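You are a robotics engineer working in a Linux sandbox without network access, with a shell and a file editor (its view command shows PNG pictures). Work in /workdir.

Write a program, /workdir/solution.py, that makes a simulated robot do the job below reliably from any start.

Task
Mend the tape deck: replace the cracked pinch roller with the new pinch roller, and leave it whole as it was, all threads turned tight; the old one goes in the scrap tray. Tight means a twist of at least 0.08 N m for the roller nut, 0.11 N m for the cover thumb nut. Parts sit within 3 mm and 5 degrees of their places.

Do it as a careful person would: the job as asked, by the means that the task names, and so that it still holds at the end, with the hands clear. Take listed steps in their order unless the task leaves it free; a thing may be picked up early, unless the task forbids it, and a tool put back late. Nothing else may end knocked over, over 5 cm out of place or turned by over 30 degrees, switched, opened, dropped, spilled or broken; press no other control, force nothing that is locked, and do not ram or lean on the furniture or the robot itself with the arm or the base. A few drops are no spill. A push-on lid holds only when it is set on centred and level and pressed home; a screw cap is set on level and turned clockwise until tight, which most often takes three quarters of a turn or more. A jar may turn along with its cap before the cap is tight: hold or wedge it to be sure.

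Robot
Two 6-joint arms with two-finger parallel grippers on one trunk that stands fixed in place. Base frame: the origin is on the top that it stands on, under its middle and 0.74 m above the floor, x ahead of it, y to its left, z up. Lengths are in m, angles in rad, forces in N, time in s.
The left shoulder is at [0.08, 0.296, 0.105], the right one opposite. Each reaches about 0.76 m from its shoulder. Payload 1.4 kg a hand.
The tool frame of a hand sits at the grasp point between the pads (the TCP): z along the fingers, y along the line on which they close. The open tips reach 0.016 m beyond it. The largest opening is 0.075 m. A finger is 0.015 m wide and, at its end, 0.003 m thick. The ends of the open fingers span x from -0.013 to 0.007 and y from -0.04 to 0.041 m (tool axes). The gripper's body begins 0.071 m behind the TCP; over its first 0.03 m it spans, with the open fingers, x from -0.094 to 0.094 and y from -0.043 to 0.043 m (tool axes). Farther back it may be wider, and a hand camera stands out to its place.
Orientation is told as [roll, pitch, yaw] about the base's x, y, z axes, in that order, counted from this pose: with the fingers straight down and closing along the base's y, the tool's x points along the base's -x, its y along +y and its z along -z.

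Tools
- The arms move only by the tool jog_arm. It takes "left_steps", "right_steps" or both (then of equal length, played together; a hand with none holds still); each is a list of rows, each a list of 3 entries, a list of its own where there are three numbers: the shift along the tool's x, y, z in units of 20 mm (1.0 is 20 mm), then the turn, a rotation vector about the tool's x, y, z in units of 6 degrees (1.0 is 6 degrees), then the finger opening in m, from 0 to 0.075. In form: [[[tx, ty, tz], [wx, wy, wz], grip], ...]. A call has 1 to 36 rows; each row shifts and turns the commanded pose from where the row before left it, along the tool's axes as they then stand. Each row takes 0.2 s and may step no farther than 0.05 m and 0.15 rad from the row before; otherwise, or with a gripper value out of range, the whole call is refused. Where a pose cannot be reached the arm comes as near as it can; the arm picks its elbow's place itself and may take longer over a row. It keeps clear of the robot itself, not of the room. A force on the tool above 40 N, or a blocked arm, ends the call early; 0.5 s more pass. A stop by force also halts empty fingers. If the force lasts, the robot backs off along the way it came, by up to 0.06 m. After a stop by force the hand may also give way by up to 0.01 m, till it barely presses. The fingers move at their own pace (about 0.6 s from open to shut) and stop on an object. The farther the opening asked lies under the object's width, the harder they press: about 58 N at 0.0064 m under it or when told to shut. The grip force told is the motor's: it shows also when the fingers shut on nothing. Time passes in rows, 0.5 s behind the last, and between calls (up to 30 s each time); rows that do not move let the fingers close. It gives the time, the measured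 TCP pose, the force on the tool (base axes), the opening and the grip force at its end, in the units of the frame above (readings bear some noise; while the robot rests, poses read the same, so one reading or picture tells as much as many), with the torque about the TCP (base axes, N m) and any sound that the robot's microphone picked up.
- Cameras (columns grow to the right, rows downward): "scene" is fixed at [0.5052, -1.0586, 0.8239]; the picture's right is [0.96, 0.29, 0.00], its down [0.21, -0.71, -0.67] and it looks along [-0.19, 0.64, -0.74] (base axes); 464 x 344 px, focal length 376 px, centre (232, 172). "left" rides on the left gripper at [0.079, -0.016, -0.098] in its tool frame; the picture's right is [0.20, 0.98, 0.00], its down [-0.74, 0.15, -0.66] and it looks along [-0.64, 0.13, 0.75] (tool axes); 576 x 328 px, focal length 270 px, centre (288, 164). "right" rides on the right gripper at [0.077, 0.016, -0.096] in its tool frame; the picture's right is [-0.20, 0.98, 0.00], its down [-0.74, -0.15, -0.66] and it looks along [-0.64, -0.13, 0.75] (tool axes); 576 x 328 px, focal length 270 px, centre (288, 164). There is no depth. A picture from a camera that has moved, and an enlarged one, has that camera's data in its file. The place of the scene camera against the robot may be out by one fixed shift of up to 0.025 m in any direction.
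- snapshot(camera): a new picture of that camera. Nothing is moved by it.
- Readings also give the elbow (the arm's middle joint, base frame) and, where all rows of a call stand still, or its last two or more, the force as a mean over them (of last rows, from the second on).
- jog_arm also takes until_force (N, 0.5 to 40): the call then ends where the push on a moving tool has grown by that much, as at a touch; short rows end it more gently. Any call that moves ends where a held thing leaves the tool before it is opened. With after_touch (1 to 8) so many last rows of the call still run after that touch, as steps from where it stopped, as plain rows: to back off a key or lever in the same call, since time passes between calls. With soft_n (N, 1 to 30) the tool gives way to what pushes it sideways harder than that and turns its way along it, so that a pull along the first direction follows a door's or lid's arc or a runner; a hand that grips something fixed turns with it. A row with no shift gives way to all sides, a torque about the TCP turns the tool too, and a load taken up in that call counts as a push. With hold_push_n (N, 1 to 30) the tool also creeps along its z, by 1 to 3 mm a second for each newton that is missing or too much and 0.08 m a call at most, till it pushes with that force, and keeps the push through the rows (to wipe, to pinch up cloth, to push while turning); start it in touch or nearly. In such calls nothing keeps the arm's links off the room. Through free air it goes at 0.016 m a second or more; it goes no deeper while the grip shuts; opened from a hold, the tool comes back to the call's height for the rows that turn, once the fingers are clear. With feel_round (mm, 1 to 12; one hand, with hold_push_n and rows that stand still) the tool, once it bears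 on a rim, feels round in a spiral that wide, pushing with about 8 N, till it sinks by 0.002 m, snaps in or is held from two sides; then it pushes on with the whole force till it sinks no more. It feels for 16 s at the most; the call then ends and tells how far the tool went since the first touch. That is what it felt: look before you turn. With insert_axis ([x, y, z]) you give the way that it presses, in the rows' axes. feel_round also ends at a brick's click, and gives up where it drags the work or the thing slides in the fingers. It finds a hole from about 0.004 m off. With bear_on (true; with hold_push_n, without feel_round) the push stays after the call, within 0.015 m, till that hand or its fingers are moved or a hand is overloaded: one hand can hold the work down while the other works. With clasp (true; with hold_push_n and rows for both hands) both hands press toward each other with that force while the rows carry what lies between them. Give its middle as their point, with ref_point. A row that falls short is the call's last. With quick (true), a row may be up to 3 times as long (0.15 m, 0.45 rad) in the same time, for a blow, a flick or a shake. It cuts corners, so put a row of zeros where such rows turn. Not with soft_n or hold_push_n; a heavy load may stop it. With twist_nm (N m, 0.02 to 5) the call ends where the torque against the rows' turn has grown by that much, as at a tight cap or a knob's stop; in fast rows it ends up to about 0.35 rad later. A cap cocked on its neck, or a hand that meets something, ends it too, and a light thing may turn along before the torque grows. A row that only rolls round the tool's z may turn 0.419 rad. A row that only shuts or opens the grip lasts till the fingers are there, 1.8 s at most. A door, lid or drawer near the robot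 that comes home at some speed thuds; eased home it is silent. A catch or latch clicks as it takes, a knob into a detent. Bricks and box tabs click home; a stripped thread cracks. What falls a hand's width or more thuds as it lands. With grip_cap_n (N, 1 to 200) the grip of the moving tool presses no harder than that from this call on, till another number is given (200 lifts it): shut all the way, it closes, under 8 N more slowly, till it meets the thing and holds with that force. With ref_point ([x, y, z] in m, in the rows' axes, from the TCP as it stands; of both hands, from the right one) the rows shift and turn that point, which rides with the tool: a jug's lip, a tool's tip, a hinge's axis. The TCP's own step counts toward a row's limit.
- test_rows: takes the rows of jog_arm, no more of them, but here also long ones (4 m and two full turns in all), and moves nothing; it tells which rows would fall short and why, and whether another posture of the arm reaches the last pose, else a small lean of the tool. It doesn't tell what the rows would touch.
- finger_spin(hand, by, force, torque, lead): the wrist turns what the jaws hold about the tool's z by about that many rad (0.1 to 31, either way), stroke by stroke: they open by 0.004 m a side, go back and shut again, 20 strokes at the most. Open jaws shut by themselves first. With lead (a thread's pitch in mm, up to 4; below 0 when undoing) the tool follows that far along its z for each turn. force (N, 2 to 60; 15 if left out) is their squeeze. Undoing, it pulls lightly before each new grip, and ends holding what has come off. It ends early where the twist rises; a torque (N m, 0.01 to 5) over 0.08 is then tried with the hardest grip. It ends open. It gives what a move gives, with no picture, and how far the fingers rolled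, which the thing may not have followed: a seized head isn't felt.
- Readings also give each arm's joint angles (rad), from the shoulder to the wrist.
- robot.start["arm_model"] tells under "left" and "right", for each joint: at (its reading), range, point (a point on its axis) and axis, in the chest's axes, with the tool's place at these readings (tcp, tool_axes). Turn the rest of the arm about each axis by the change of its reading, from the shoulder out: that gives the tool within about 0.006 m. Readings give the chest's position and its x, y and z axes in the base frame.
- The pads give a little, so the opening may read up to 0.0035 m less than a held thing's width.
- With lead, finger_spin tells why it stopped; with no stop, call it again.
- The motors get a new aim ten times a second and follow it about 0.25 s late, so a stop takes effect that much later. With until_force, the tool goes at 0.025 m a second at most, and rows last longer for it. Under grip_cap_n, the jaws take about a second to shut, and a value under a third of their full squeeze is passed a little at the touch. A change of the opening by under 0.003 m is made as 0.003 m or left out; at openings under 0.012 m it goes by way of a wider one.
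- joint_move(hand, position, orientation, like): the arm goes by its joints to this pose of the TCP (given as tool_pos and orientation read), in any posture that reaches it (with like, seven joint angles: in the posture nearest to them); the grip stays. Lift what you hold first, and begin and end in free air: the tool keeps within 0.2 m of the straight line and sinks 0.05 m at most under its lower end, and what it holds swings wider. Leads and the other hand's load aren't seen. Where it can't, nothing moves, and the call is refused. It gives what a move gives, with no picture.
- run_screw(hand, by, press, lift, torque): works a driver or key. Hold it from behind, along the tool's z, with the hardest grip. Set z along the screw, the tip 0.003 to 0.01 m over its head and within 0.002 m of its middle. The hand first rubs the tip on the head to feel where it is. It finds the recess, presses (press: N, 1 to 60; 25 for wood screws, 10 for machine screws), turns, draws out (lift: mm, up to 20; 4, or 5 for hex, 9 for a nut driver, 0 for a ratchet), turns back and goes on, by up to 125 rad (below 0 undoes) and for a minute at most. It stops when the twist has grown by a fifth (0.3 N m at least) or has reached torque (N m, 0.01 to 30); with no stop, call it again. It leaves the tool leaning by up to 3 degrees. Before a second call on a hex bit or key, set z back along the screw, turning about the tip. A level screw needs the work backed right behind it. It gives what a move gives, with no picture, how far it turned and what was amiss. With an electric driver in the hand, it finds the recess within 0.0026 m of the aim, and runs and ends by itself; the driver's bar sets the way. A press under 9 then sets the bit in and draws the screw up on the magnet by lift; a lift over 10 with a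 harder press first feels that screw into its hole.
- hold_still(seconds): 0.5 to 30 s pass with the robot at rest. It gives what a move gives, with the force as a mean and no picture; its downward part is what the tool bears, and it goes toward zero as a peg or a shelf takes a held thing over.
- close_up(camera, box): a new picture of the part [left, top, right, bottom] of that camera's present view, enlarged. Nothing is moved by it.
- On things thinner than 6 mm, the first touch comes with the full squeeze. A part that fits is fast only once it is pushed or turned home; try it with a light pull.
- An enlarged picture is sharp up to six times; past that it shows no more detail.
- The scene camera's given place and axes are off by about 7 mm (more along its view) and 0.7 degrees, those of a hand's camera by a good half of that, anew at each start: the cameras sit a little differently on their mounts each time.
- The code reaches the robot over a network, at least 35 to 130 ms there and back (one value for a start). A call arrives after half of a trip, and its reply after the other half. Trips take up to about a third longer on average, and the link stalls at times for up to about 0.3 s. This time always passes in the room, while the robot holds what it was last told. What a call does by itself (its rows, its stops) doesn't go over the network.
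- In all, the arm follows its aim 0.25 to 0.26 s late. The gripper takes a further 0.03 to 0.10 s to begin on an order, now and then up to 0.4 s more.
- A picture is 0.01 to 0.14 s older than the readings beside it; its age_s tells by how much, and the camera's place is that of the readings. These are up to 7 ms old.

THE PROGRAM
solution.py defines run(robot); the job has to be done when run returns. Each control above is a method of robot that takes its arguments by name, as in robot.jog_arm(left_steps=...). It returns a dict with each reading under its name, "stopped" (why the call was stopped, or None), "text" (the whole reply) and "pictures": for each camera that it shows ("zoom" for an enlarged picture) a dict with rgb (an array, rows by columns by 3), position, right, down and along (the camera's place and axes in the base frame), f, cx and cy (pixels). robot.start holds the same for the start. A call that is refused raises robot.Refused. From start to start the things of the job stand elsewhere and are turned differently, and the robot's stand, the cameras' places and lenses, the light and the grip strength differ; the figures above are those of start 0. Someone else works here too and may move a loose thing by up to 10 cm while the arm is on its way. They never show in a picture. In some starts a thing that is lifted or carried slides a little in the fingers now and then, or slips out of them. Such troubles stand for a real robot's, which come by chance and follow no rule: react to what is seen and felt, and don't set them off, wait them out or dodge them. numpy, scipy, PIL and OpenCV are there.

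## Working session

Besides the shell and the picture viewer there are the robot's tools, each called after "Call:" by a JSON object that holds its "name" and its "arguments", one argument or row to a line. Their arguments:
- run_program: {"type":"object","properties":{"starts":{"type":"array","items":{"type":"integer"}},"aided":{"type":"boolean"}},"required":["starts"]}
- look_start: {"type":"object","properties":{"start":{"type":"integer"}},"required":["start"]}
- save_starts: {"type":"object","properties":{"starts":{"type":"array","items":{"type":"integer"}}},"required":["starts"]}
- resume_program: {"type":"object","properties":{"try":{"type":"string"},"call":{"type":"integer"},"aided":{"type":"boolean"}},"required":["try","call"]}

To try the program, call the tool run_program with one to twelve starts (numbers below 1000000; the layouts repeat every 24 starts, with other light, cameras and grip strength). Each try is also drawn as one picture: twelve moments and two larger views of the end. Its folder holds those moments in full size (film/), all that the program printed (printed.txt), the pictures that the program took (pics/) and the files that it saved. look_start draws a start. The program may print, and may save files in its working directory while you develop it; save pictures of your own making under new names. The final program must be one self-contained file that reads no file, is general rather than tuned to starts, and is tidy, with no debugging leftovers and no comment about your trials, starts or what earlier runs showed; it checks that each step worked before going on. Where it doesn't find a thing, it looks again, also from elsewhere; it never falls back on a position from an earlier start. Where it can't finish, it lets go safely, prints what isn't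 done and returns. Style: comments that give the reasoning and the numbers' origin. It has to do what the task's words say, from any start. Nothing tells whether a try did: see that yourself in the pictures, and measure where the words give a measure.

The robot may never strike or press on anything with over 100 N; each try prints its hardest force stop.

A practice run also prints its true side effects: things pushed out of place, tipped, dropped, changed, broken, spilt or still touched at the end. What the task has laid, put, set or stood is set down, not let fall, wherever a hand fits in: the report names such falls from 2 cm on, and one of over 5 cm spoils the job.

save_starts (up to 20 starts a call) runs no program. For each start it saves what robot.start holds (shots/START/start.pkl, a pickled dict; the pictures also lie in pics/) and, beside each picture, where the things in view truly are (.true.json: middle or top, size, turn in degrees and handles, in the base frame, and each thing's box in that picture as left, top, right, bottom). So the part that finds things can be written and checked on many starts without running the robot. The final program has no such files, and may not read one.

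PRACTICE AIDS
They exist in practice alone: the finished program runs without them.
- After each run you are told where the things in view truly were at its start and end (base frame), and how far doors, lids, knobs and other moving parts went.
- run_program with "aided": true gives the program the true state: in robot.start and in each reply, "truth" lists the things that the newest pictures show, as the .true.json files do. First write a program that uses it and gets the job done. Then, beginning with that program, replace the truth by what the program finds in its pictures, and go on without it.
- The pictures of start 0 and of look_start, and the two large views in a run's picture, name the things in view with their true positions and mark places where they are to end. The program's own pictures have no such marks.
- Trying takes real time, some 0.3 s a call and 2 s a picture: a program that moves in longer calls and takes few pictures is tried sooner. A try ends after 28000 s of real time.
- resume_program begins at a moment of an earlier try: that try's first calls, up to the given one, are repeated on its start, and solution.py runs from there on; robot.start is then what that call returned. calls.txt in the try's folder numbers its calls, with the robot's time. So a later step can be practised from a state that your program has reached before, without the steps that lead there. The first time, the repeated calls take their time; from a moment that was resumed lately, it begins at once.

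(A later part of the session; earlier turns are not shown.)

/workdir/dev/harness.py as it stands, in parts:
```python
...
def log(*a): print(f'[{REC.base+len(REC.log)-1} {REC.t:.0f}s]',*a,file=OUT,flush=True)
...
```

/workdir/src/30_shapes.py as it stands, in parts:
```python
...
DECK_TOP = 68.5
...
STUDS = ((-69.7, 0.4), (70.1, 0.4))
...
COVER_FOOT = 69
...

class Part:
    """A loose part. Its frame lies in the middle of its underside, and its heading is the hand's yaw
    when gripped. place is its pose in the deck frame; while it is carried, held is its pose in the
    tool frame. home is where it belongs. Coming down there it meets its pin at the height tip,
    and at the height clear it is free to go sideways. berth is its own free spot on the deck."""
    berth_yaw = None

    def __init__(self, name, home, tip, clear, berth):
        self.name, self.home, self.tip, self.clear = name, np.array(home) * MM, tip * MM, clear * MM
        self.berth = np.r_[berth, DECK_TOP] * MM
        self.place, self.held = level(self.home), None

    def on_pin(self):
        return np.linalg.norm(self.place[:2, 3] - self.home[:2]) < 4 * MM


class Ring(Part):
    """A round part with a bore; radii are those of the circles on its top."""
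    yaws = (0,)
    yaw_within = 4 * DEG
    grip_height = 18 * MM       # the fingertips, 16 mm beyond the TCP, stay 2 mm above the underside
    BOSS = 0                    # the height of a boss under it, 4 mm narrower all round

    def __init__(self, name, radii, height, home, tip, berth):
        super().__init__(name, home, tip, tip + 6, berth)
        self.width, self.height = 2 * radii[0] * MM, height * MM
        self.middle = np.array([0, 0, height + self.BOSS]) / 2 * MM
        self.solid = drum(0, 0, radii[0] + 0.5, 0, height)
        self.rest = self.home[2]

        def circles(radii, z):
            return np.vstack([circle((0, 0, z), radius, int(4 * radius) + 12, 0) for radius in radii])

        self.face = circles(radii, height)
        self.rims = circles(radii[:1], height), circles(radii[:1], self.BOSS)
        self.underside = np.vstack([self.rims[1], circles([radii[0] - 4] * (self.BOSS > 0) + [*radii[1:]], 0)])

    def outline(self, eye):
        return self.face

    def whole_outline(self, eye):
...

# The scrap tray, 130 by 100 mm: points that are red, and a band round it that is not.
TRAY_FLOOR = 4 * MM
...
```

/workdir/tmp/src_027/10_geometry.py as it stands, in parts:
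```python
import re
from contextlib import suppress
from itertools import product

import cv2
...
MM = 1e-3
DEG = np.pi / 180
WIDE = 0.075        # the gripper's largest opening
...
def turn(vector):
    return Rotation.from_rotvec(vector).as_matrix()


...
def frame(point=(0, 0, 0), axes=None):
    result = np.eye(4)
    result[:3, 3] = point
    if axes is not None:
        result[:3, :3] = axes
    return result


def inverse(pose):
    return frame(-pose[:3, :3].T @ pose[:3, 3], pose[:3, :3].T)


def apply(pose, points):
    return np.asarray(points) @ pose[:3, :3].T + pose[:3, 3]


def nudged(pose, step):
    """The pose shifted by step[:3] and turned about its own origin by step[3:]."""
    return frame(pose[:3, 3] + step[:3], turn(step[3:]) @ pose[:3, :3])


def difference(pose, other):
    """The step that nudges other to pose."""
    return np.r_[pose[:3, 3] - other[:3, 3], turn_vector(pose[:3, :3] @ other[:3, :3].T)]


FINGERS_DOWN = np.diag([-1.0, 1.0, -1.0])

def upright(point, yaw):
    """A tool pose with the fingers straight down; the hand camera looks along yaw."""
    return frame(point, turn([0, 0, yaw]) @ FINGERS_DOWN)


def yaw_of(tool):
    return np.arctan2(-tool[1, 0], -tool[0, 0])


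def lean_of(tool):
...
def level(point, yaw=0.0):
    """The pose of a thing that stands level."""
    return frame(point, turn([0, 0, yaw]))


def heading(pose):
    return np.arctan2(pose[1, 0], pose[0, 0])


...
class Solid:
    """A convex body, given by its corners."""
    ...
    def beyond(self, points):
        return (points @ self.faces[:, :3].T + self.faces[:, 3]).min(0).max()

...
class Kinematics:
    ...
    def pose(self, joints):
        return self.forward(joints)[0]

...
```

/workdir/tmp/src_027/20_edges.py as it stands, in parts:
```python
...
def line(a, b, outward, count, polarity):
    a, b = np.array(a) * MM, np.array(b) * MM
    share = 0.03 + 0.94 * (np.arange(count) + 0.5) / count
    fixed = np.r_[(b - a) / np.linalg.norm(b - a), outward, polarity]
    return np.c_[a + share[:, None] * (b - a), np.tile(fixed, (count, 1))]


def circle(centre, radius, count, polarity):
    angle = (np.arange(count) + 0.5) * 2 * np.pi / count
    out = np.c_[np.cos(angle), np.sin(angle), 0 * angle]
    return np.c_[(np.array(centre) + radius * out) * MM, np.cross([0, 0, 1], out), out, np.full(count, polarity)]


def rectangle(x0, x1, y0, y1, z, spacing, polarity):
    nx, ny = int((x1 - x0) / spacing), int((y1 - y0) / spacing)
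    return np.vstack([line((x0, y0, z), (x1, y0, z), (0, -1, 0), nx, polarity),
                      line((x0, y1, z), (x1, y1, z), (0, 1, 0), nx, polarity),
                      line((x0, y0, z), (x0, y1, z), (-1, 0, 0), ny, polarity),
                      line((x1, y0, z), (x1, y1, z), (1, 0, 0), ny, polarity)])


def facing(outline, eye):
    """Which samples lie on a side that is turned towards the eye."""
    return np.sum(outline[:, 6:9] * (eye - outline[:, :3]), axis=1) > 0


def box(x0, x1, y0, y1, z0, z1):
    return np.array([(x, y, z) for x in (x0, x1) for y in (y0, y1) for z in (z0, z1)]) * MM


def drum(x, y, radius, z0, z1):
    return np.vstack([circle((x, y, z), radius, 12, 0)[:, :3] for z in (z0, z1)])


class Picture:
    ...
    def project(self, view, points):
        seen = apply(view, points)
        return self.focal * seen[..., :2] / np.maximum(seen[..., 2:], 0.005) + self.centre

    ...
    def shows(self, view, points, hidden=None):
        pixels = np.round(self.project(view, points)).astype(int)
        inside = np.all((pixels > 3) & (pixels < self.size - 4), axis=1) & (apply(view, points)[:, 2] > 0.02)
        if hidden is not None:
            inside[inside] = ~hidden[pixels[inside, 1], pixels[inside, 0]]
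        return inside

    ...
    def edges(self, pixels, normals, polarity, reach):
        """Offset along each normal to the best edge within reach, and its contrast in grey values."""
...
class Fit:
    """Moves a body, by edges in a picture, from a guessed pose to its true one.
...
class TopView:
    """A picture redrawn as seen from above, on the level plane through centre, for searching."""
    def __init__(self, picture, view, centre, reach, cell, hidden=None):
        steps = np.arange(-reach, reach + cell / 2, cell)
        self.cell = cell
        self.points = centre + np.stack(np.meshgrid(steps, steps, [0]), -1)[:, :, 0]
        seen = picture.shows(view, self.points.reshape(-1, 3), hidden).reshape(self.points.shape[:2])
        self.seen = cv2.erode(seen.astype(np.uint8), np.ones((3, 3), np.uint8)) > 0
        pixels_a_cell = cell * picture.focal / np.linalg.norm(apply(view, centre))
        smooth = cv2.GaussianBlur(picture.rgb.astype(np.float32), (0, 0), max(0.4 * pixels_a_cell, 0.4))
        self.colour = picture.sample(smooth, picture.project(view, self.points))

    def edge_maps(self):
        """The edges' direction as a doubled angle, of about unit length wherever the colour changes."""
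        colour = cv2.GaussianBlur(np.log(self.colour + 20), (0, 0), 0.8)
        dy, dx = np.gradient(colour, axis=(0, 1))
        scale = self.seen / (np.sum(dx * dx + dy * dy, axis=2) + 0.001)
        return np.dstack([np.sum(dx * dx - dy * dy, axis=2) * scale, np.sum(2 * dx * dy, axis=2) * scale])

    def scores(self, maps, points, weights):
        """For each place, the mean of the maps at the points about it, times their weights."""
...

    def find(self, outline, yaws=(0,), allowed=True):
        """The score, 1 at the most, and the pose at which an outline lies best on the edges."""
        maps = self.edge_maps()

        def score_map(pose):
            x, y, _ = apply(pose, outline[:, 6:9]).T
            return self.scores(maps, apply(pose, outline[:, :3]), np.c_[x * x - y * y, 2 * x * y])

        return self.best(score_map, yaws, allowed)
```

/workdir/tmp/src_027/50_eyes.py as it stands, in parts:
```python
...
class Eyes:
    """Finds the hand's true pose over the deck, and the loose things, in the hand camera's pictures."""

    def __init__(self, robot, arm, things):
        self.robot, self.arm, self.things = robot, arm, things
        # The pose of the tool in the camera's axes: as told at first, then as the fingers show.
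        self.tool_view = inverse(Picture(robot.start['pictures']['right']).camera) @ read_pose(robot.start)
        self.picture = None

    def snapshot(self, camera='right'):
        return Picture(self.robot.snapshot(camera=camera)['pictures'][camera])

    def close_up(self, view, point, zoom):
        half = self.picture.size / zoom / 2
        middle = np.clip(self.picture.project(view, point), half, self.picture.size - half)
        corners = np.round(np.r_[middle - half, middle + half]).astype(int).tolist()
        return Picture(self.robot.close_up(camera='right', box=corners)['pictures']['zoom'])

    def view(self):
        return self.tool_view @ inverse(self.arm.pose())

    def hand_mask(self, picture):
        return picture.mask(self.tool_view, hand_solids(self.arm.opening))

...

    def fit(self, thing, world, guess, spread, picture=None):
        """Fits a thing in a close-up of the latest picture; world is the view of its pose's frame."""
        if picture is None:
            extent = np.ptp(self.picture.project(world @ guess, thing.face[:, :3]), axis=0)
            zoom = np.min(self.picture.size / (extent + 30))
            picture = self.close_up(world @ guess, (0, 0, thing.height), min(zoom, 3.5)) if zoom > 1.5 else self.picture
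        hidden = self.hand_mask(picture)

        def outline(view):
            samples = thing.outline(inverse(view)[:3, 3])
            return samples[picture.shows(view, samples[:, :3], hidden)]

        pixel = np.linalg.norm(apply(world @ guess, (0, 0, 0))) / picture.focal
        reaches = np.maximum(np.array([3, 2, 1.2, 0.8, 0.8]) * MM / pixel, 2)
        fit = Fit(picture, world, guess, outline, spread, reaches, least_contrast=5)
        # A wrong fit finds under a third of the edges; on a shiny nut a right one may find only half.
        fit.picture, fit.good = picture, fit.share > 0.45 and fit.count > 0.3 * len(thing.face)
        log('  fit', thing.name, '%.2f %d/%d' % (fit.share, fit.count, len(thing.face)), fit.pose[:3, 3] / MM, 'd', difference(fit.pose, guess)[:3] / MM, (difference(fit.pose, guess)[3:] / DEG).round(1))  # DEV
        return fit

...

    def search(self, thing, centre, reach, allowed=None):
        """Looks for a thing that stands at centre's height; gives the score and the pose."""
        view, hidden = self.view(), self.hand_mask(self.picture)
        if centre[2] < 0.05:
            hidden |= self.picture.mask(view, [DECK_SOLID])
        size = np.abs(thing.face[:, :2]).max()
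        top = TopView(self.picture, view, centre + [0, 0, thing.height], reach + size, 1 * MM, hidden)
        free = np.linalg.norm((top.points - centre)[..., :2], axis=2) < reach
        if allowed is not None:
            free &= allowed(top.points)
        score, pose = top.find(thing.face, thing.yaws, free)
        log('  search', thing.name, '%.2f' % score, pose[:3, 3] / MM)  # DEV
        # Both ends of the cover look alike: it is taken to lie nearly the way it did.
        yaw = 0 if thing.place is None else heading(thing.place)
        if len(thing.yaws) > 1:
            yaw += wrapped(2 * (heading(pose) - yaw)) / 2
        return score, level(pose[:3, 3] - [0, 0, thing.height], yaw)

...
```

```bash
cd /workdir; python3 - <<'E'
def sub(p,old,new,n=1):
    s=open(p).read();assert s.count(old)>=1,(p,old);assert n is None or s.count(old)==n,(p,old,s.count(old));open(p,'w').write(s.replace(old,new))
def between(p,a,b,new):
    s=open(p).read();i=s.index(a);j=s.index(b,i);open(p,'w').write(s[:i]+new+s[j:])
# ---- geometry
p='src/10_geometry.py'
sub(p,'from contextlib import suppress\n','from contextlib import suppress\nfrom functools import cached_property\n')
sub(p,'''def upright(point, yaw):
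    """A tool pose with the fingers straight down; the hand camera looks along yaw."""
    return frame(point, turn([0, 0, yaw]) @ FINGERS_DOWN)
''','''def upright(point, yaw):
    """A tool pose with the fingers straight down; the hand camera looks along yaw."""
    return frame(point, turn([0, 0, yaw]) @ FINGERS_DOWN)


def leaning(yaw, lean):
    """The same at the origin, leant about the line on which the fingers close, its wrist towards yaw."""
    return upright((0, 0, 0), yaw) @ frame(axes=turn([0, lean, 0]))
''')
sub(p,'''def heading(pose):''','''def tilt_of(pose):
    return np.arccos(np.clip(pose[2, 2], -1, 1))


def heading(pose):''')
# ---- edges
p='src/20_edges.py'
sub(p,'''        self.cell = cell
''','''        self.centre, self.cell, self.eye = centre, cell, inverse(view)[:3, 3]
''')
sub(p,'''    def edge_maps(self):''','''    @cached_property
    def edge_maps(self):''')
s=open(p).read();i=s.index('    def find(self, outline')
open(p,'w').write(s[:i]+'''    def find(self, outline, yaws=(0,), allowed=True):
        """The score, 1 at the most, and the pose at which a flat outline lies best on the edges."""
        def score_map(pose):
            x, y, _ = apply(pose, outline[:, 6:9]).T
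            return self.scores(self.edge_maps, apply(pose, outline[:, :3]), np.c_[x * x - y * y, 2 * x * y])

        return self.best(score_map, yaws, allowed)

    def find_body(self, outline, pose, allowed):
        """The same for a body that is shifted a little from a pose near the centre: its outline is cast on
        the plane as the eye sees it. A mere straight edge scores nothing."""
        rays = (apply(pose, outline[:, :3] + step * outline[:, 3:6]) - self.eye for step in (0, 1e-4))
        points, ahead = (self.eye - self.centre + ray * (self.centre - self.eye)[2] / ray[:, 2:] for ray in rays)
        x, y, _ = (ahead - points).T / np.linalg.norm(ahead - points, axis=1)
        weights = np.c_[y * y - x * x, -2 * x * y]
        score, place = self.best(lambda _: self.scores(self.edge_maps, points, weights - weights.mean(0)), (0,), allowed)
        return score, frame(place[:3, 3] - self.centre) @ pose
''')
# ---- shapes
p='src/30_shapes.py'
between(p,'class Part:','# The scrap tray, 130','''class Part:
    """A loose part. Its frame lies in the middle of its underside, and its heading is the hand's yaw
    when gripped. place is its pose in the deck frame; while it is carried, held is its pose in the
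    tool frame. home is where it belongs. Coming down there it meets its pin at the height tip,
    and at the height clear it is free to go sideways. berth is its own free spot on the deck.
    It is askew if, after a fall, it does not stand upright on a known floor or on its pin."""
    berth_yaw = None

    def __init__(self, name, home, tip, clear, berth):
        self.name, self.home, self.tip, self.clear = name, np.array(home) * MM, tip * MM, clear * MM
        self.berth = np.r_[berth, DECK_TOP] * MM
        self.place, self.held, self.askew = level(self.home), None, False
        self.grip_across(self.width)

    def grip_across(self, span, gap=15 * MM):
        """Sets what the fingers close to, and how much wider they open."""
        self.span, self.opening = span, min(span + gap, WIDE)

    def on_pin(self):
        return np.linalg.norm(self.place[:2, 3] - self.home[:2]) < 4 * MM and not self.askew

    def corners(self):
        return apply(self.place, self.solid)


class Ring(Part):
    """A round part with a bore; radii are those of the circles on its top."""
    yaws = (0,)
    yaw_within = 4 * DEG
    BOSS = 0        # the height of a boss under it, which is 4 mm narrower all round

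    def __init__(self, name, radii, height, home, tip, berth):
        self.width, self.height = 2 * radii[0] * MM, height * MM
        super().__init__(name, home, tip, tip + 6, berth)
        self.rest = self.home[2]
        self.middle = np.array([0, 0, height + self.BOSS]) / 2 * MM
        self.solid = drum(0, 0, radii[0] + 0.5, 0, height)

        def circles(z, *radii):
            return np.vstack([circle((0, 0, z), radius, int(4 * radius) + 12, 0) for radius in radii])

        self.face = circles(height, *radii)
        self.rims = circles(height, radii[0]), circles(self.BOSS, radii[0])
        self.underside = np.vstack([self.rims[1], circles(0, *radii[1:], *([radii[0] - 4] if self.BOSS else []))])

    def outline(self, eye):
        """Standing, its top tells its place best. Askew, it is known by the face that shows, the near
        half of the other rim and the two flanks."""
        if not self.askew:
            return self.face
        grazing, aside = 0.15 * np.linalg.norm(eye), np.hypot(*eye[:2])
        top, bottom = (rim[facing(rim, eye)] for rim in self.rims)
        parts = [self.face if eye[2] > self.height + grazing else top, self.underside if eye[2] < -grazing else bottom]
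        for side in (-1, 1) if aside > self.width else ():
            out = level((0, 0, 0), np.arctan2(eye[1], eye[0]) + side * np.arccos(self.width / 2 / aside))[:3, 0]
            ends = (out * self.width / 2 / MM + [0, 0, z] for z in (self.BOSS, self.height / MM))
            parts.append(line(*ends, out, int(0.8 * self.height / MM), 0))
        return np.vstack(parts)

    def lying(self):
        """Its poses at rest on a floor: upright, upside down where that differs, and on edge."""
        yield np.eye(4)
        if self.BOSS:
            yield frame((0, 0, self.height), FINGERS_DOWN)
        for yaw in np.arange(0, 360 if self.BOSS else 180, 15) * DEG:
            yield level((0, 0, self.width / 2), yaw) @ frame(axes=turn([0, np.pi / 2, 0])) @ frame(-self.middle)


class Nut(Ring):
    """A ring with a thread, which takes from the boss's side only. Set on its stud, it rests all its
    turns above its seat."""
    TURNS, BOSS = 6, 3

    def __init__(self, name, radii, height, home, tip, berth, pitch):
        super().__init__(name, radii, height, home, tip, berth)
        self.pitch = pitch * MM
        self.rest += self.TURNS * self.pitch


class Cover(Part):
    """The head cover. It is hollow: its top plate meets the studs' tips."""
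    width, height, rest = 56 * MM, 41 * MM, COVER_FOOT * MM
    berth_yaw = 90 * DEG        # between the reels
    yaws = np.arange(0, 180, 2) * DEG
    yaw_within = 0.5 * DEG      # 0.6 mm at the studs
    middle = np.array([0, 0, 12.8]) * MM    # held low, so that the hand can lift it over the studs without leaning
    label, rim = rectangle(-52.1, 52.1, -12.2, 12.2, 42.1, 3, -1), rectangle(-86, 86, -28, 28, 41, 5, 0)
    face = np.vstack([label, rim])
    solid = box(-86, 86, -28, 28, 0, 42)

    def __init__(self):
        super().__init__('head cover', (*np.mean(STUDS, axis=0), COVER_FOOT), 85, 146, (0, 132))

    def outline(self, eye):
        holes = [circle((x, 0, 41), 3.5, 12, 0) for x in (-70, 70)]
        return np.vstack([self.label, self.rim[~facing(self.rim, eye)], *holes])

    def lying(self):
        """It may come to rest on something, tilted about the middle of its top."""
        for turns in product((0, -15, 15, -30, 30), (0, -7, 7, -14, 14, -21, 21), (0, -4, 4)):
            yield frame((0, 0, self.height), turn(np.array(turns) * DEG)) @ frame((0, 0, -self.height))


''')
# ---- eyes
p='src/50_eyes.py'
between(p,'    def fit(self, thing','    def search(self, thing','''    def enlarge(self, thing, view):
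        """A close-up of the latest picture on a thing, unless it is big in it anyway."""
        zoom = np.min(self.picture.size / (np.ptp(self.picture.project(view, thing.face[:, :3]), axis=0) + 30))
        return self.close_up(view, (0, 0, thing.height), min(zoom, 3.5)) if zoom > 1.5 else self.picture

    def fit(self, thing, world, guess, spread, picture=None):
        """Fits a thing in a close-up; world is the view of its pose's frame."""
        picture = picture or self.enlarge(thing, world @ guess)
        hidden = self.hand_mask(picture)

        def outline(view):
            samples = thing.outline(inverse(view)[:3, 3])
            return samples[picture.shows(view, samples[:, :3], hidden)]

        pixel = np.linalg.norm(apply(world @ guess, (0, 0, 0))) / picture.focal
        reaches = np.maximum(np.array([3, 2, 1.2, 0.8, 0.8]) * MM / pixel, 2)
        fit = Fit(picture, world, guess, outline, spread, reaches, least_contrast=5)
        # A wrong fit finds under a third of the edges; on a shiny nut a right one may find only half.
        fit.picture, fit.good = picture, fit.share > 0.45 and fit.count > 0.3 * len(thing.face)
        log('  fit', thing.name, '%.2f %d/%d' % (fit.share, fit.count, len(thing.face)), fit.pose[:3, 3] / MM, 'd', difference(fit.pose, guess)[:3] / MM, (difference(fit.pose, guess)[3:] / DEG).round(1), 'tilt %.0f' % (tilt_of(fit.pose) / DEG) if thing.askew else '')  # DEV
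        return fit

    def measure(self, thing, guess=None, least_share=0):
        """Refines where a thing stands; tells whether it is there."""
        guess = thing.place if guess is None else guess
        # Heights on the deck are known; the table's is known less well, so far from the deck.
        rise = 0.2 * MM if guess[2, 3] > 0.05 else 3 * MM
        spread = self.ANYHOW if thing.askew else [3 * MM, 3 * MM, rise, 0.05 * DEG, 0.05 * DEG, 3 * DEG]
        fit = self.fit(thing, self.view(), guess, spread)
        good = fit.good and fit.share > least_share
        if good:
            thing.place = fit.pose
        return good

    def gauge(self, thing, heights):
        """Finds how high a thing sits on its pin, near one of the heights; tells whether it is there."""
        fits, picture = [], None
        for height in heights:
            guess = level((*thing.home[:2], height), 0 if isinstance(thing, Cover) else heading(thing.place))
            fits.append(self.fit(thing, self.view(), guess, [0.4 * MM, 0.4 * MM, 3 * MM, 1e-3, 1e-3, 1 * DEG], picture))
            picture = fits[-1].picture
        best = max(fits, key=lambda fit: fit.count)
        good = best.good and np.linalg.norm(best.pose[:2, 3] - thing.home[:2]) < 2 * MM
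        if good:
            thing.place = best.pose
        return good

    def measure_held(self, thing):
        """Checks how a thing sits in the fingers, and takes it in if it has slid."""
        fit = self.fit(thing, self.tool_view, thing.held, [2 * MM, 2 * MM, 0.2 * MM, 0.1 * DEG, 0.1 * DEG, 2 * DEG])
        # Between flat pads it can only shift along them and pivot about the closing line.
        spread, picture = [2 * MM, 0.5 * MM, 2 * MM, 0.3 * DEG, 4 * DEG, 1 * DEG], fit.picture
        if not fit.good or np.linalg.norm(difference(fit.pose, thing.held)[:3]) > 0.6 * MM:
            slid = self.fit(thing, self.tool_view, thing.held, spread, picture)
            fit = slid if slid.count > 0.9 * fit.count else fit
        if not fit.good:
            steps = product(np.arange(-4, 21, 4) * MM, np.arange(-24, 25, 8) * DEG)
            fits = [self.fit(thing, self.tool_view, nudged(thing.held, np.array([0, 0, slide, 0, pivot, 0])), spread, picture)
                    for slide, pivot in steps]
            fit = max([fit, *(far for far in fits if far.share > 0.6)], key=lambda fit: fit.count)
        if fit.good:
            thing.held = fit.pose
        return fit.good

    def screened(self, thing, screen):
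        """Whether the screen stands between the camera and a thing."""
        solid, ray = Solid(screen.corners()), np.linspace(apply(thing.place, thing.middle), inverse(self.view())[:3, 3])
        return thing is not screen and min(solid.beyond(point[None]) for point in ray) < 2 * MM

    def rummage(self, thing, picture, hidden, spot, reach, cell, allowed=None):
        """The score and the pose for each way in which a fallen thing may lie near a level pose on a floor."""
        centre = apply(spot, (0, 0, 0.7 * thing.height))
        top = TopView(picture, self.view(), centre, reach + np.abs(thing.solid).max() + 0.016, cell, hidden)
        free = top.seen & (np.abs(top.points - centre).max(axis=2) <= reach)
        if allowed is not None:
            free &= allowed(top.points)
        poses = [spot @ way for way in thing.lying() if free.any()]
        return [top.find_body(thing.outline(apply(inverse(pose), top.eye)), pose, free) for pose in poses]

    def identify(self, thing, spots):
        """The pose of a fallen thing near one of the spots, however it lies, or None."""
        picture = self.enlarge(thing, self.view() @ spots[len(spots) // 2])
        hidden, cell = self.hand_mask(picture), np.abs(thing.solid).max() ** 0.5 * 0.005
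        finds = [find for spot in spots for find in self.rummage(thing, picture, hidden, spot, 8 * MM, cell)]
        finds.sort(key=lambda find: -find[0])
        fits = [self.fit(thing, self.view(), pose, self.ANYHOW, picture) for _, pose in finds[:5 + 2 * len(spots)]]
        # With so much freedom, a wrong fit finds up to 0.6 of the edges.
        fits = [fit for fit in fits if fit.share > 0.65 and fit.count > 0.6 * len(thing.face)]
        return max(fits, key=lambda fit: fit.count * fit.share).pose if fits else None

''')
sub(p,'''    """Finds the hand's true pose over the deck, and the loose things, in the hand camera's pictures."""
''','''    """Finds the hand's true pose over the deck, and the loose things, in the hand camera's pictures."""
    ANYHOW = np.repeat([3 * MM, 10 * DEG], 3)       # how far a guess may be out for a thing that lies askew
''')
E
grep -h -A8 "HUNT new roller" runs/02[567]_start*/trace.txt | grep -c . ; for f in runs/02[67]_start*/trace.txt; do awk '/HUNT new roller/{h=1} h&&/fit new roller/{print $6; if($6>0.55) exit}' $f | tr '\n' ' '; done
```

```text
319
0.97 0.89 0.82 0.90 0.95 0.89 0.94 0.93 0.85 0.90 0.92 0.80 0.90 0.91 0.91 0.86 0.97 
```

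```bash
cd /workdir; ls; ls src dev tmp | head -150; wc -l src/*.py
```

```text
__pycache__
dev
pics
runs
shots
solution.py
src
start0
tmp
dev:
build.sh
e1.py
e10.py
e11.py
e12.py
e13.py
e14.py
e15.py
e16.py
e17.py
e18.py
e2.py
e3.py
e4.py
e5.py
e6.py
e7.py
e8.py
e9.py
harness.py
xlib.py

src:
10_geometry.py
20_edges.py
30_shapes.py
40_arm.py
50_eyes.py
60_job.py
65_steps.py

tmp:
V.pkl
a.png
a1.png
a11.png
a13.png
a2.png
a3.png
a4.png
ba.py
ba2.py
d0.png
d1.png
d2.png
d3.png
d4.png
d5.png
d6.png
d7.png
d8.png
d9.png
deckfind.py
fd.pkl
fing.py
fing2.py
fing3.py
fing4.py
jm.py
kin.py
lib.py
m.png
m0.png
m1.png
mont.py
mount.pkl
o.png
pic.py
poses.pkl
q.py
r1.png
r2.png
s2.py
s3.py
src_023
src_025
src_027
stiff.py
t1.py
t10.py
t11.py
t12.py
t13.py
t14.py
t15.py
t16.py
t17.py
t2.py
t20.py
t21.py
t22.py
t23.py
t24.py
t25.py
t26.py
t27.py
t3.py
t30.py
t31.py
t32.py
t33.py
t4.py
t5.py
t6.py
t7.py
t8.py
t9.py
tile.py
trace.txt
tri.py
trk.py
v.png
  185 src/10_geometry.py
  202 src/20_edges.py
  185 src/30_shapes.py
  242 src/40_arm.py
  216 src/50_eyes.py
  559 src/60_job.py
   72 src/65_steps.py
 1661 total
```

```bash
cd /workdir; cat src/10_geometry.py src/20_edges.py
```

```text
import re
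from contextlib import suppress
from functools import cached_property
from itertools import product

import cv2
import numpy as np
from scipy.optimize import least_squares
from scipy.spatial import ConvexHull
from scipy.spatial.transform import Rotation

MM = 1e-3
DEG = np.pi / 180
WIDE = 0.075        # the gripper's largest opening


class Failure(Exception):
    """A step did not work."""


class Lost(Failure):
    """A thing is not where it was thought to be, or no longer in the fingers."""


class Blocked(Lost):
    """The hand did not get where it was sent."""


# ---------------------------------------------------------------- geometry

def wrapped(angle):
    return (angle + np.pi) % (2 * np.pi) - np.pi


def ramp(total, step):
    """Stations up to the total, at most a step apart, and closer at the start and the end."""
    count = int(abs(total) / step) + 3
    steps = np.minimum(np.minimum(np.arange(1, count + 1), np.arange(count, 0, -1)), 3)
    return total * np.cumsum(steps) / steps.sum()


def turn(vector):
    return Rotation.from_rotvec(vector).as_matrix()


def turn_vector(matrix):
    return Rotation.from_matrix(matrix[:3, :3]).as_rotvec()


def frame(point=(0, 0, 0), axes=None):
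    result = np.eye(4)
    result[:3, 3] = point
    if axes is not None:
        result[:3, :3] = axes
    return result


def inverse(pose):
    return frame(-pose[:3, :3].T @ pose[:3, 3], pose[:3, :3].T)


def apply(pose, points):
    return np.asarray(points) @ pose[:3, :3].T + pose[:3, 3]


def nudged(pose, step):
    """The pose shifted by step[:3] and turned about its own origin by step[3:]."""
    return frame(pose[:3, 3] + step[:3], turn(step[3:]) @ pose[:3, :3])


def difference(pose, other):
    """The step that nudges other to pose."""
    return np.r_[pose[:3, 3] - other[:3, 3], turn_vector(pose[:3, :3] @ other[:3, :3].T)]


FINGERS_DOWN = np.diag([-1.0, 1.0, -1.0])


def upright(point, yaw):
    """A tool pose with the fingers straight down; the hand camera looks along yaw."""
    return frame(point, turn([0, 0, yaw]) @ FINGERS_DOWN)


def leaning(yaw, lean):
    """The same at the origin, leant about the line on which the fingers close, its wrist towards yaw."""
    return upright((0, 0, 0), yaw) @ frame(axes=turn([0, lean, 0]))


def yaw_of(tool):
    return np.arctan2(-tool[1, 0], -tool[0, 0])


def lean_of(tool):
    return np.arccos(min(-tool[2, 2], 1))


def level(point, yaw=0.0):
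    """The pose of a thing that stands level."""
    return frame(point, turn([0, 0, yaw]))


def tilt_of(pose):
    return np.arccos(np.clip(pose[2, 2], -1, 1))


def heading(pose):
    return np.arctan2(pose[1, 0], pose[0, 0])


def raised(pose, height):
    return frame(pose[:3, 3] + [0, 0, height], pose[:3, :3])


def backed(tool, distance):
    """The tool drawn back along its fingers."""
    return tool @ frame((0, 0, -distance))


class Solid:
    """A convex body, given by its corners."""

    def __init__(self, corners):
        self.corners, self.faces = corners, ConvexHull(corners).equations

    def beyond(self, points):
        return (points @ self.faces[:, :3].T + self.faces[:, 3]).min(0).max()

    def gap(self, pose, other):
        """At least this much room lies between this body, set at the pose, and the other."""
        return max(other.beyond(apply(pose, self.corners)), self.beyond(apply(inverse(pose), other.corners)))


def read_pose(reading):
    axes = Rotation.from_euler('xyz', reading['right_orientation']).as_matrix()
    return frame(reading['right_tool_pos'], axes @ FINGERS_DOWN)


class Kinematics:
    """The right arm's six joints (the model's third entry is a fixed dummy)."""
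    JOINTS = [0, 1, 3, 4, 5, 6]

    def __init__(self, start):
        model = start['arm_model']['right']
        chest = frame(start['chest position'], np.array(start['chest axes']).T)
        self.at = np.array(model['at'])[self.JOINTS]
        self.low, self.high = np.array(model['range'])[self.JOINTS].T
        self.points = apply(chest, np.array(model['point'])[self.JOINTS])
        axes = np.array(model['axis'])[self.JOINTS] @ chest[:3, :3].T
        self.axes = axes / np.linalg.norm(axes, axis=1, keepdims=True)
        tool_axes = Rotation.from_matrix(np.array(model['tool_axes']).T).as_matrix()
        self.tool = chest @ frame(model['tcp'], tool_axes)

    def forward(self, joints):
        """The tool's pose and the Jacobian of its shift and turn."""
        chain, points, axes = np.eye(4), [], []
        for point, axis, r in zip(self.points, self.axes, turn(self.axes * (joints - self.at)[:, None])):
            points.append(apply(chain, point))
            axes.append(chain[:3, :3] @ axis)
            chain = chain @ frame(point - r @ point, r)
        tool = chain @ self.tool
        return tool, np.c_[np.cross(axes, tool[:3, 3] - points), axes].T

    def pose(self, joints):
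        return self.forward(joints)[0]

    def solve(self, target, joints, low, high):
        """Joints within low..high for the target; out of reach, the tool leans but keeps its place."""
        weight = np.array([1, 1, 1, 0.01, 0.01, 0.01])
        joints = np.clip(joints, low, high)
        for _ in range(40):
            tool, jacobian = self.forward(joints)
            error, jacobian = weight * difference(target, tool), weight[:, None] * jacobian
            end, steps = (joints >= high) * 1 - (joints <= low), []
            for free in product(*((1, 0) if at_end else (1,) for at_end in end)):     # at its end it may stay
                part = jacobian * free
                step = np.linalg.solve(part.T @ part + 1e-8 * np.eye(6), part.T @ error)
                if np.all(step * end <= 0):
                    steps.append(step)
            step = min(steps, key=lambda step: np.linalg.norm(jacobian @ step - error))
            size = np.abs(step).max()
            joints = np.clip(joints + step * min(1, 0.3 / max(size, 1e-9)), low, high)
            if size < 1e-5:
                break
        return joints


# ---------------------------------------------------------------- fitting outlines to pictures
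# An outline is an array with a row per sample: point, tangent, outward direction and
# polarity (+1: brighter outside, -1: darker outside, 0: either).

def line(a, b, outward, count, polarity):
    a, b = np.array(a) * MM, np.array(b) * MM
    share = 0.03 + 0.94 * (np.arange(count) + 0.5) / count
    fixed = np.r_[(b - a) / np.linalg.norm(b - a), outward, polarity]
    return np.c_[a + share[:, None] * (b - a), np.tile(fixed, (count, 1))]


def circle(centre, radius, count, polarity):
    angle = (np.arange(count) + 0.5) * 2 * np.pi / count
    out = np.c_[np.cos(angle), np.sin(angle), 0 * angle]
    return np.c_[(np.array(centre) + radius * out) * MM, np.cross([0, 0, 1], out), out, np.full(count, polarity)]


def rectangle(x0, x1, y0, y1, z, spacing, polarity):
    nx, ny = int((x1 - x0) / spacing), int((y1 - y0) / spacing)
    return np.vstack([line((x0, y0, z), (x1, y0, z), (0, -1, 0), nx, polarity),
                      line((x0, y1, z), (x1, y1, z), (0, 1, 0), nx, polarity),
                      line((x0, y0, z), (x0, y1, z), (-1, 0, 0), ny, polarity),
                      line((x1, y0, z), (x1, y1, z), (1, 0, 0), ny, polarity)])


def facing(outline, eye):
    """Which samples lie on a side that is turned towards the eye."""
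    return np.sum(outline[:, 6:9] * (eye - outline[:, :3]), axis=1) > 0


def box(x0, x1, y0, y1, z0, z1):
    return np.array([(x, y, z) for x in (x0, x1) for y in (y0, y1) for z in (z0, z1)]) * MM


def drum(x, y, radius, z0, z1):
    return np.vstack([circle((x, y, z), radius, 12, 0)[:, :3] for z in (z0, z1)])


class Picture:
    """A picture with its lens. A view is the pose of some thing in the camera's axes."""

    def __init__(self, data):
        self.rgb = data['rgb']
        self.size = np.array(self.rgb.shape[1::-1])
        self.focal = data['f']
        self.centre = np.array([data['cx'], data['cy']]) - 0.5      # pixel centres are whole numbers here
        axes = np.array([data['right'], data['down'], data['along']]).T
        self.camera = frame(data['position'], Rotation.from_matrix(axes).as_matrix())
        # A lens blurs light, not grey values: edges lie true only once the gamma is undone.
        self.light = cv2.GaussianBlur((self.rgb.astype(np.float32) / 255) ** 2.2, (0, 0), 0.7)

    def project(self, view, points):
        seen = apply(view, points)
        return self.focal * seen[..., :2] / np.maximum(seen[..., 2:], 0.005) + self.centre

    def on_plane(self, view, pixel, height):
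        """Where the pixel's ray meets the plane z = height of the viewed frame."""
        camera = inverse(view)
        ray = camera[:3, :3] @ np.r_[(np.asarray(pixel) - self.centre) / self.focal, 1]
        return camera[:3, 3] + ray * (height - camera[2, 3]) / ray[2]

    def mask(self, view, solids, margin=3):
        """The pixels that convex solids (arrays of corners) cover."""
        covered = np.zeros(self.rgb.shape[:2], np.uint8)
        for corners in solids:
            if apply(view, corners)[:, 2].min() > 0.005:
                hull = cv2.convexHull(np.round(self.project(view, corners)).astype(np.int32))
                cv2.fillConvexPoly(covered, hull, 1)
                cv2.polylines(covered, [hull], True, 1, 2 * margin)
        return covered > 0

    def shows(self, view, points, hidden=None):
        pixels = np.round(self.project(view, points)).astype(int)
        inside = np.all((pixels > 3) & (pixels < self.size - 4), axis=1) & (apply(view, points)[:, 2] > 0.02)
        if hidden is not None:
            inside[inside] = ~hidden[pixels[inside, 1], pixels[inside, 0]]
        return inside

    def normals(self, view, outline):
        """The samples' pixels and their outward normals in the picture."""
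        pixels = self.project(view, outline[:, :3])
        along = self.project(view, outline[:, :3] + 1e-4 * outline[:, 3:6]) - pixels
        out = self.project(view, outline[:, :3] + 1e-4 * outline[:, 6:9]) - pixels
        normals = along[:, ::-1] * [1, -1] / (np.linalg.norm(along, axis=1, keepdims=True) + 1e-12)
        return pixels, normals * np.where(np.sum(normals * out, axis=1) < 0, -1, 1)[:, None]

    def sample(self, image, pixels):
        pixels = pixels.astype(np.float32)
        return cv2.remap(image, pixels[..., 0], pixels[..., 1], cv2.INTER_LINEAR, borderMode=cv2.BORDER_REPLICATE)

    def edges(self, pixels, normals, polarity, reach):
        """Offset along each normal to the best edge within reach, and its contrast in grey values."""
        offsets = np.arange(-reach - 1.5, reach + 1.51, 0.5)
        grid = pixels[:, None] + offsets[None, :, None] * normals[:, None]
        side = (normals[:, ::-1] * [1, -1])[:, None]
        profile = sum(self.sample(self.light, grid + k * side) for k in (-1.5, 0, 1.5)) / 3
        rise, offsets = profile[:, 4:] - profile[:, :-4], offsets[2:-2]
        slope = np.where(polarity[:, None] * rise.sum(2) < 0, 0, np.linalg.norm(rise, axis=2))
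        brightness = (profile[:, 4:] + profile[:, :-4]).mean(2) / 2 + 0.01
        contrast = (slope * 255 / 2.2 * brightness ** (1 / 2.2 - 1))[:, 1:-1]
        contrast *= (slope[:, 1:-1] >= slope[:, :-2]) & (slope[:, 1:-1] >= slope[:, 2:])
        best = np.argmax(contrast * (1 - 0.5 * (offsets[1:-1] / (reach + 1)) ** 2), axis=1)
        rows = np.arange(len(best))
        a, b, c = (slope[rows, best + k] for k in range(3))
        peak = np.clip(0.5 * (a - c) / np.minimum(a - 2 * b + c, -1e-9), -1, 1)
        return offsets[best + 1] + 0.5 * peak, contrast[rows, best]


class Fit:
    """Moves a body, by edges in a picture, from a guessed pose to its true one.

    world is the view of the frame in which the pose counts; outline(view) gives the body's
    visible samples; spread is how far the guess may be out (x, y, z and three turns).
    """

    def __init__(self, picture, world, guess, outline, spread, reaches, least_contrast=10):
        self.pose, self.share, self.count = guess, 0.0, 0
        prior = np.diag(1 / np.asarray(spread, float) ** 2)
        self.information = np.zeros((6, 6))
        for reach in reaches:
            samples = outline(world @ self.pose)
            if len(samples) < 6:
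                self.share, self.count = 0.0, 0
                return
            pixels, normals = picture.normals(world @ self.pose, samples)
            offsets, contrast = picture.edges(pixels, normals, samples[:, 9], reach)
            found = contrast > least_contrast
            goals, normals, points = (pixels + offsets[:, None] * normals)[found], normals[found], samples[found, :3]
            scale = max(reach / 5, 0.3)
            for _ in range(5):
                seen = apply(world @ self.pose, points)
                misses = np.sum((goals - picture.project(world @ self.pose, points)) * normals, axis=1)
                pull = np.c_[normals, -np.sum(normals * seen[:, :2], axis=1) / seen[:, 2]]
                pull = (pull * picture.focal / seen[:, 2:]) @ world[:3, :3]
                jacobian = np.c_[pull, np.cross(points @ self.pose[:3, :3].T, pull)]
                # Cauchy weights; neighbouring samples err alike, so each counts for a quarter.
                weighted = jacobian.T / (4 * (scale ** 2 + misses ** 2))
                self.information = weighted @ jacobian
                step = np.linalg.solve(self.information + prior,
                                       weighted @ misses - prior @ difference(self.pose, guess))
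                self.pose = nudged(self.pose, step)
            self.count = int(np.sum(np.abs(misses) < 2.5 * scale))
            self.share = self.count / len(samples)


class TopView:
    """A picture redrawn as seen from above, on the level plane through centre, for searching."""

    def __init__(self, picture, view, centre, reach, cell, hidden=None):
        steps = np.arange(-reach, reach + cell / 2, cell)
        self.centre, self.cell, self.eye = centre, cell, inverse(view)[:3, 3]
        self.points = centre + np.stack(np.meshgrid(steps, steps, [0]), -1)[:, :, 0]
        seen = picture.shows(view, self.points.reshape(-1, 3), hidden).reshape(self.points.shape[:2])
        self.seen = cv2.erode(seen.astype(np.uint8), np.ones((3, 3), np.uint8)) > 0
        pixels_a_cell = cell * picture.focal / np.linalg.norm(apply(view, centre))
        smooth = cv2.GaussianBlur(picture.rgb.astype(np.float32), (0, 0), max(0.4 * pixels_a_cell, 0.4))
        self.colour = picture.sample(smooth, picture.project(view, self.points))

    @cached_property
    def edge_maps(self):
        """The edges' direction as a doubled angle, of about unit length wherever the colour changes."""
        colour = cv2.GaussianBlur(np.log(self.colour + 20), (0, 0), 0.8)
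        dy, dx = np.gradient(colour, axis=(0, 1))
        scale = self.seen / (np.sum(dx * dx + dy * dy, axis=2) + 0.001)
        return np.dstack([np.sum(dx * dx - dy * dy, axis=2) * scale, np.sum(2 * dx * dy, axis=2) * scale])

    def scores(self, maps, points, weights):
        """For each place, the mean of the maps at the points about it, times their weights."""
        cells = np.round(points[:, :2] / self.cell).astype(int)
        half = np.abs(cells).max()
        kernel = np.zeros((2 * half + 1, 2 * half + 1, maps.shape[2]), np.float32)
        np.add.at(kernel, (cells[:, 1] + half, cells[:, 0] + half), weights / len(points))
        return sum(cv2.filter2D(maps[..., k].astype(np.float32), -1, kernel[..., k], borderType=cv2.BORDER_CONSTANT)
                   for k in range(maps.shape[2]))

    def best(self, score_map, yaws, allowed=True):
        """The level pose, among the yaws and allowed places, where score_map(pose) is highest."""
        best = (-np.inf, None)
        for yaw in yaws:
            scores = np.where(allowed, score_map(level((0, 0, 0), yaw)), -1)
            if scores.max() > best[0]:
                best = (scores.max(), level(self.points.reshape(-1, 3)[scores.argmax()], yaw))
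        return best

    def find(self, outline, yaws=(0,), allowed=True):
        """The score, 1 at the most, and the pose at which a flat outline lies best on the edges."""
        def score_map(pose):
            x, y, _ = apply(pose, outline[:, 6:9]).T
            return self.scores(self.edge_maps, apply(pose, outline[:, :3]), np.c_[x * x - y * y, 2 * x * y])

        return self.best(score_map, yaws, allowed)

    def find_body(self, outline, pose, allowed):
        """The same for a body that is shifted a little from a pose near the centre: its outline is cast on
        the plane as the eye sees it. A mere straight edge scores nothing."""
        rays = (apply(pose, outline[:, :3] + step * outline[:, 3:6]) - self.eye for step in (0, 1e-4))
        points, ahead = (self.eye - self.centre + ray * (self.centre - self.eye)[2] / ray[:, 2:] for ray in rays)
        x, y, _ = (ahead - points).T / np.linalg.norm(ahead - points, axis=1)
        weights = np.c_[y * y - x * x, -2 * x * y]
        score, place = self.best(lambda _: self.scores(self.edge_maps, points, weights - weights.mean(0)), (0,), allowed)
        return score, frame(place[:3, 3] - self.centre) @ pose
```

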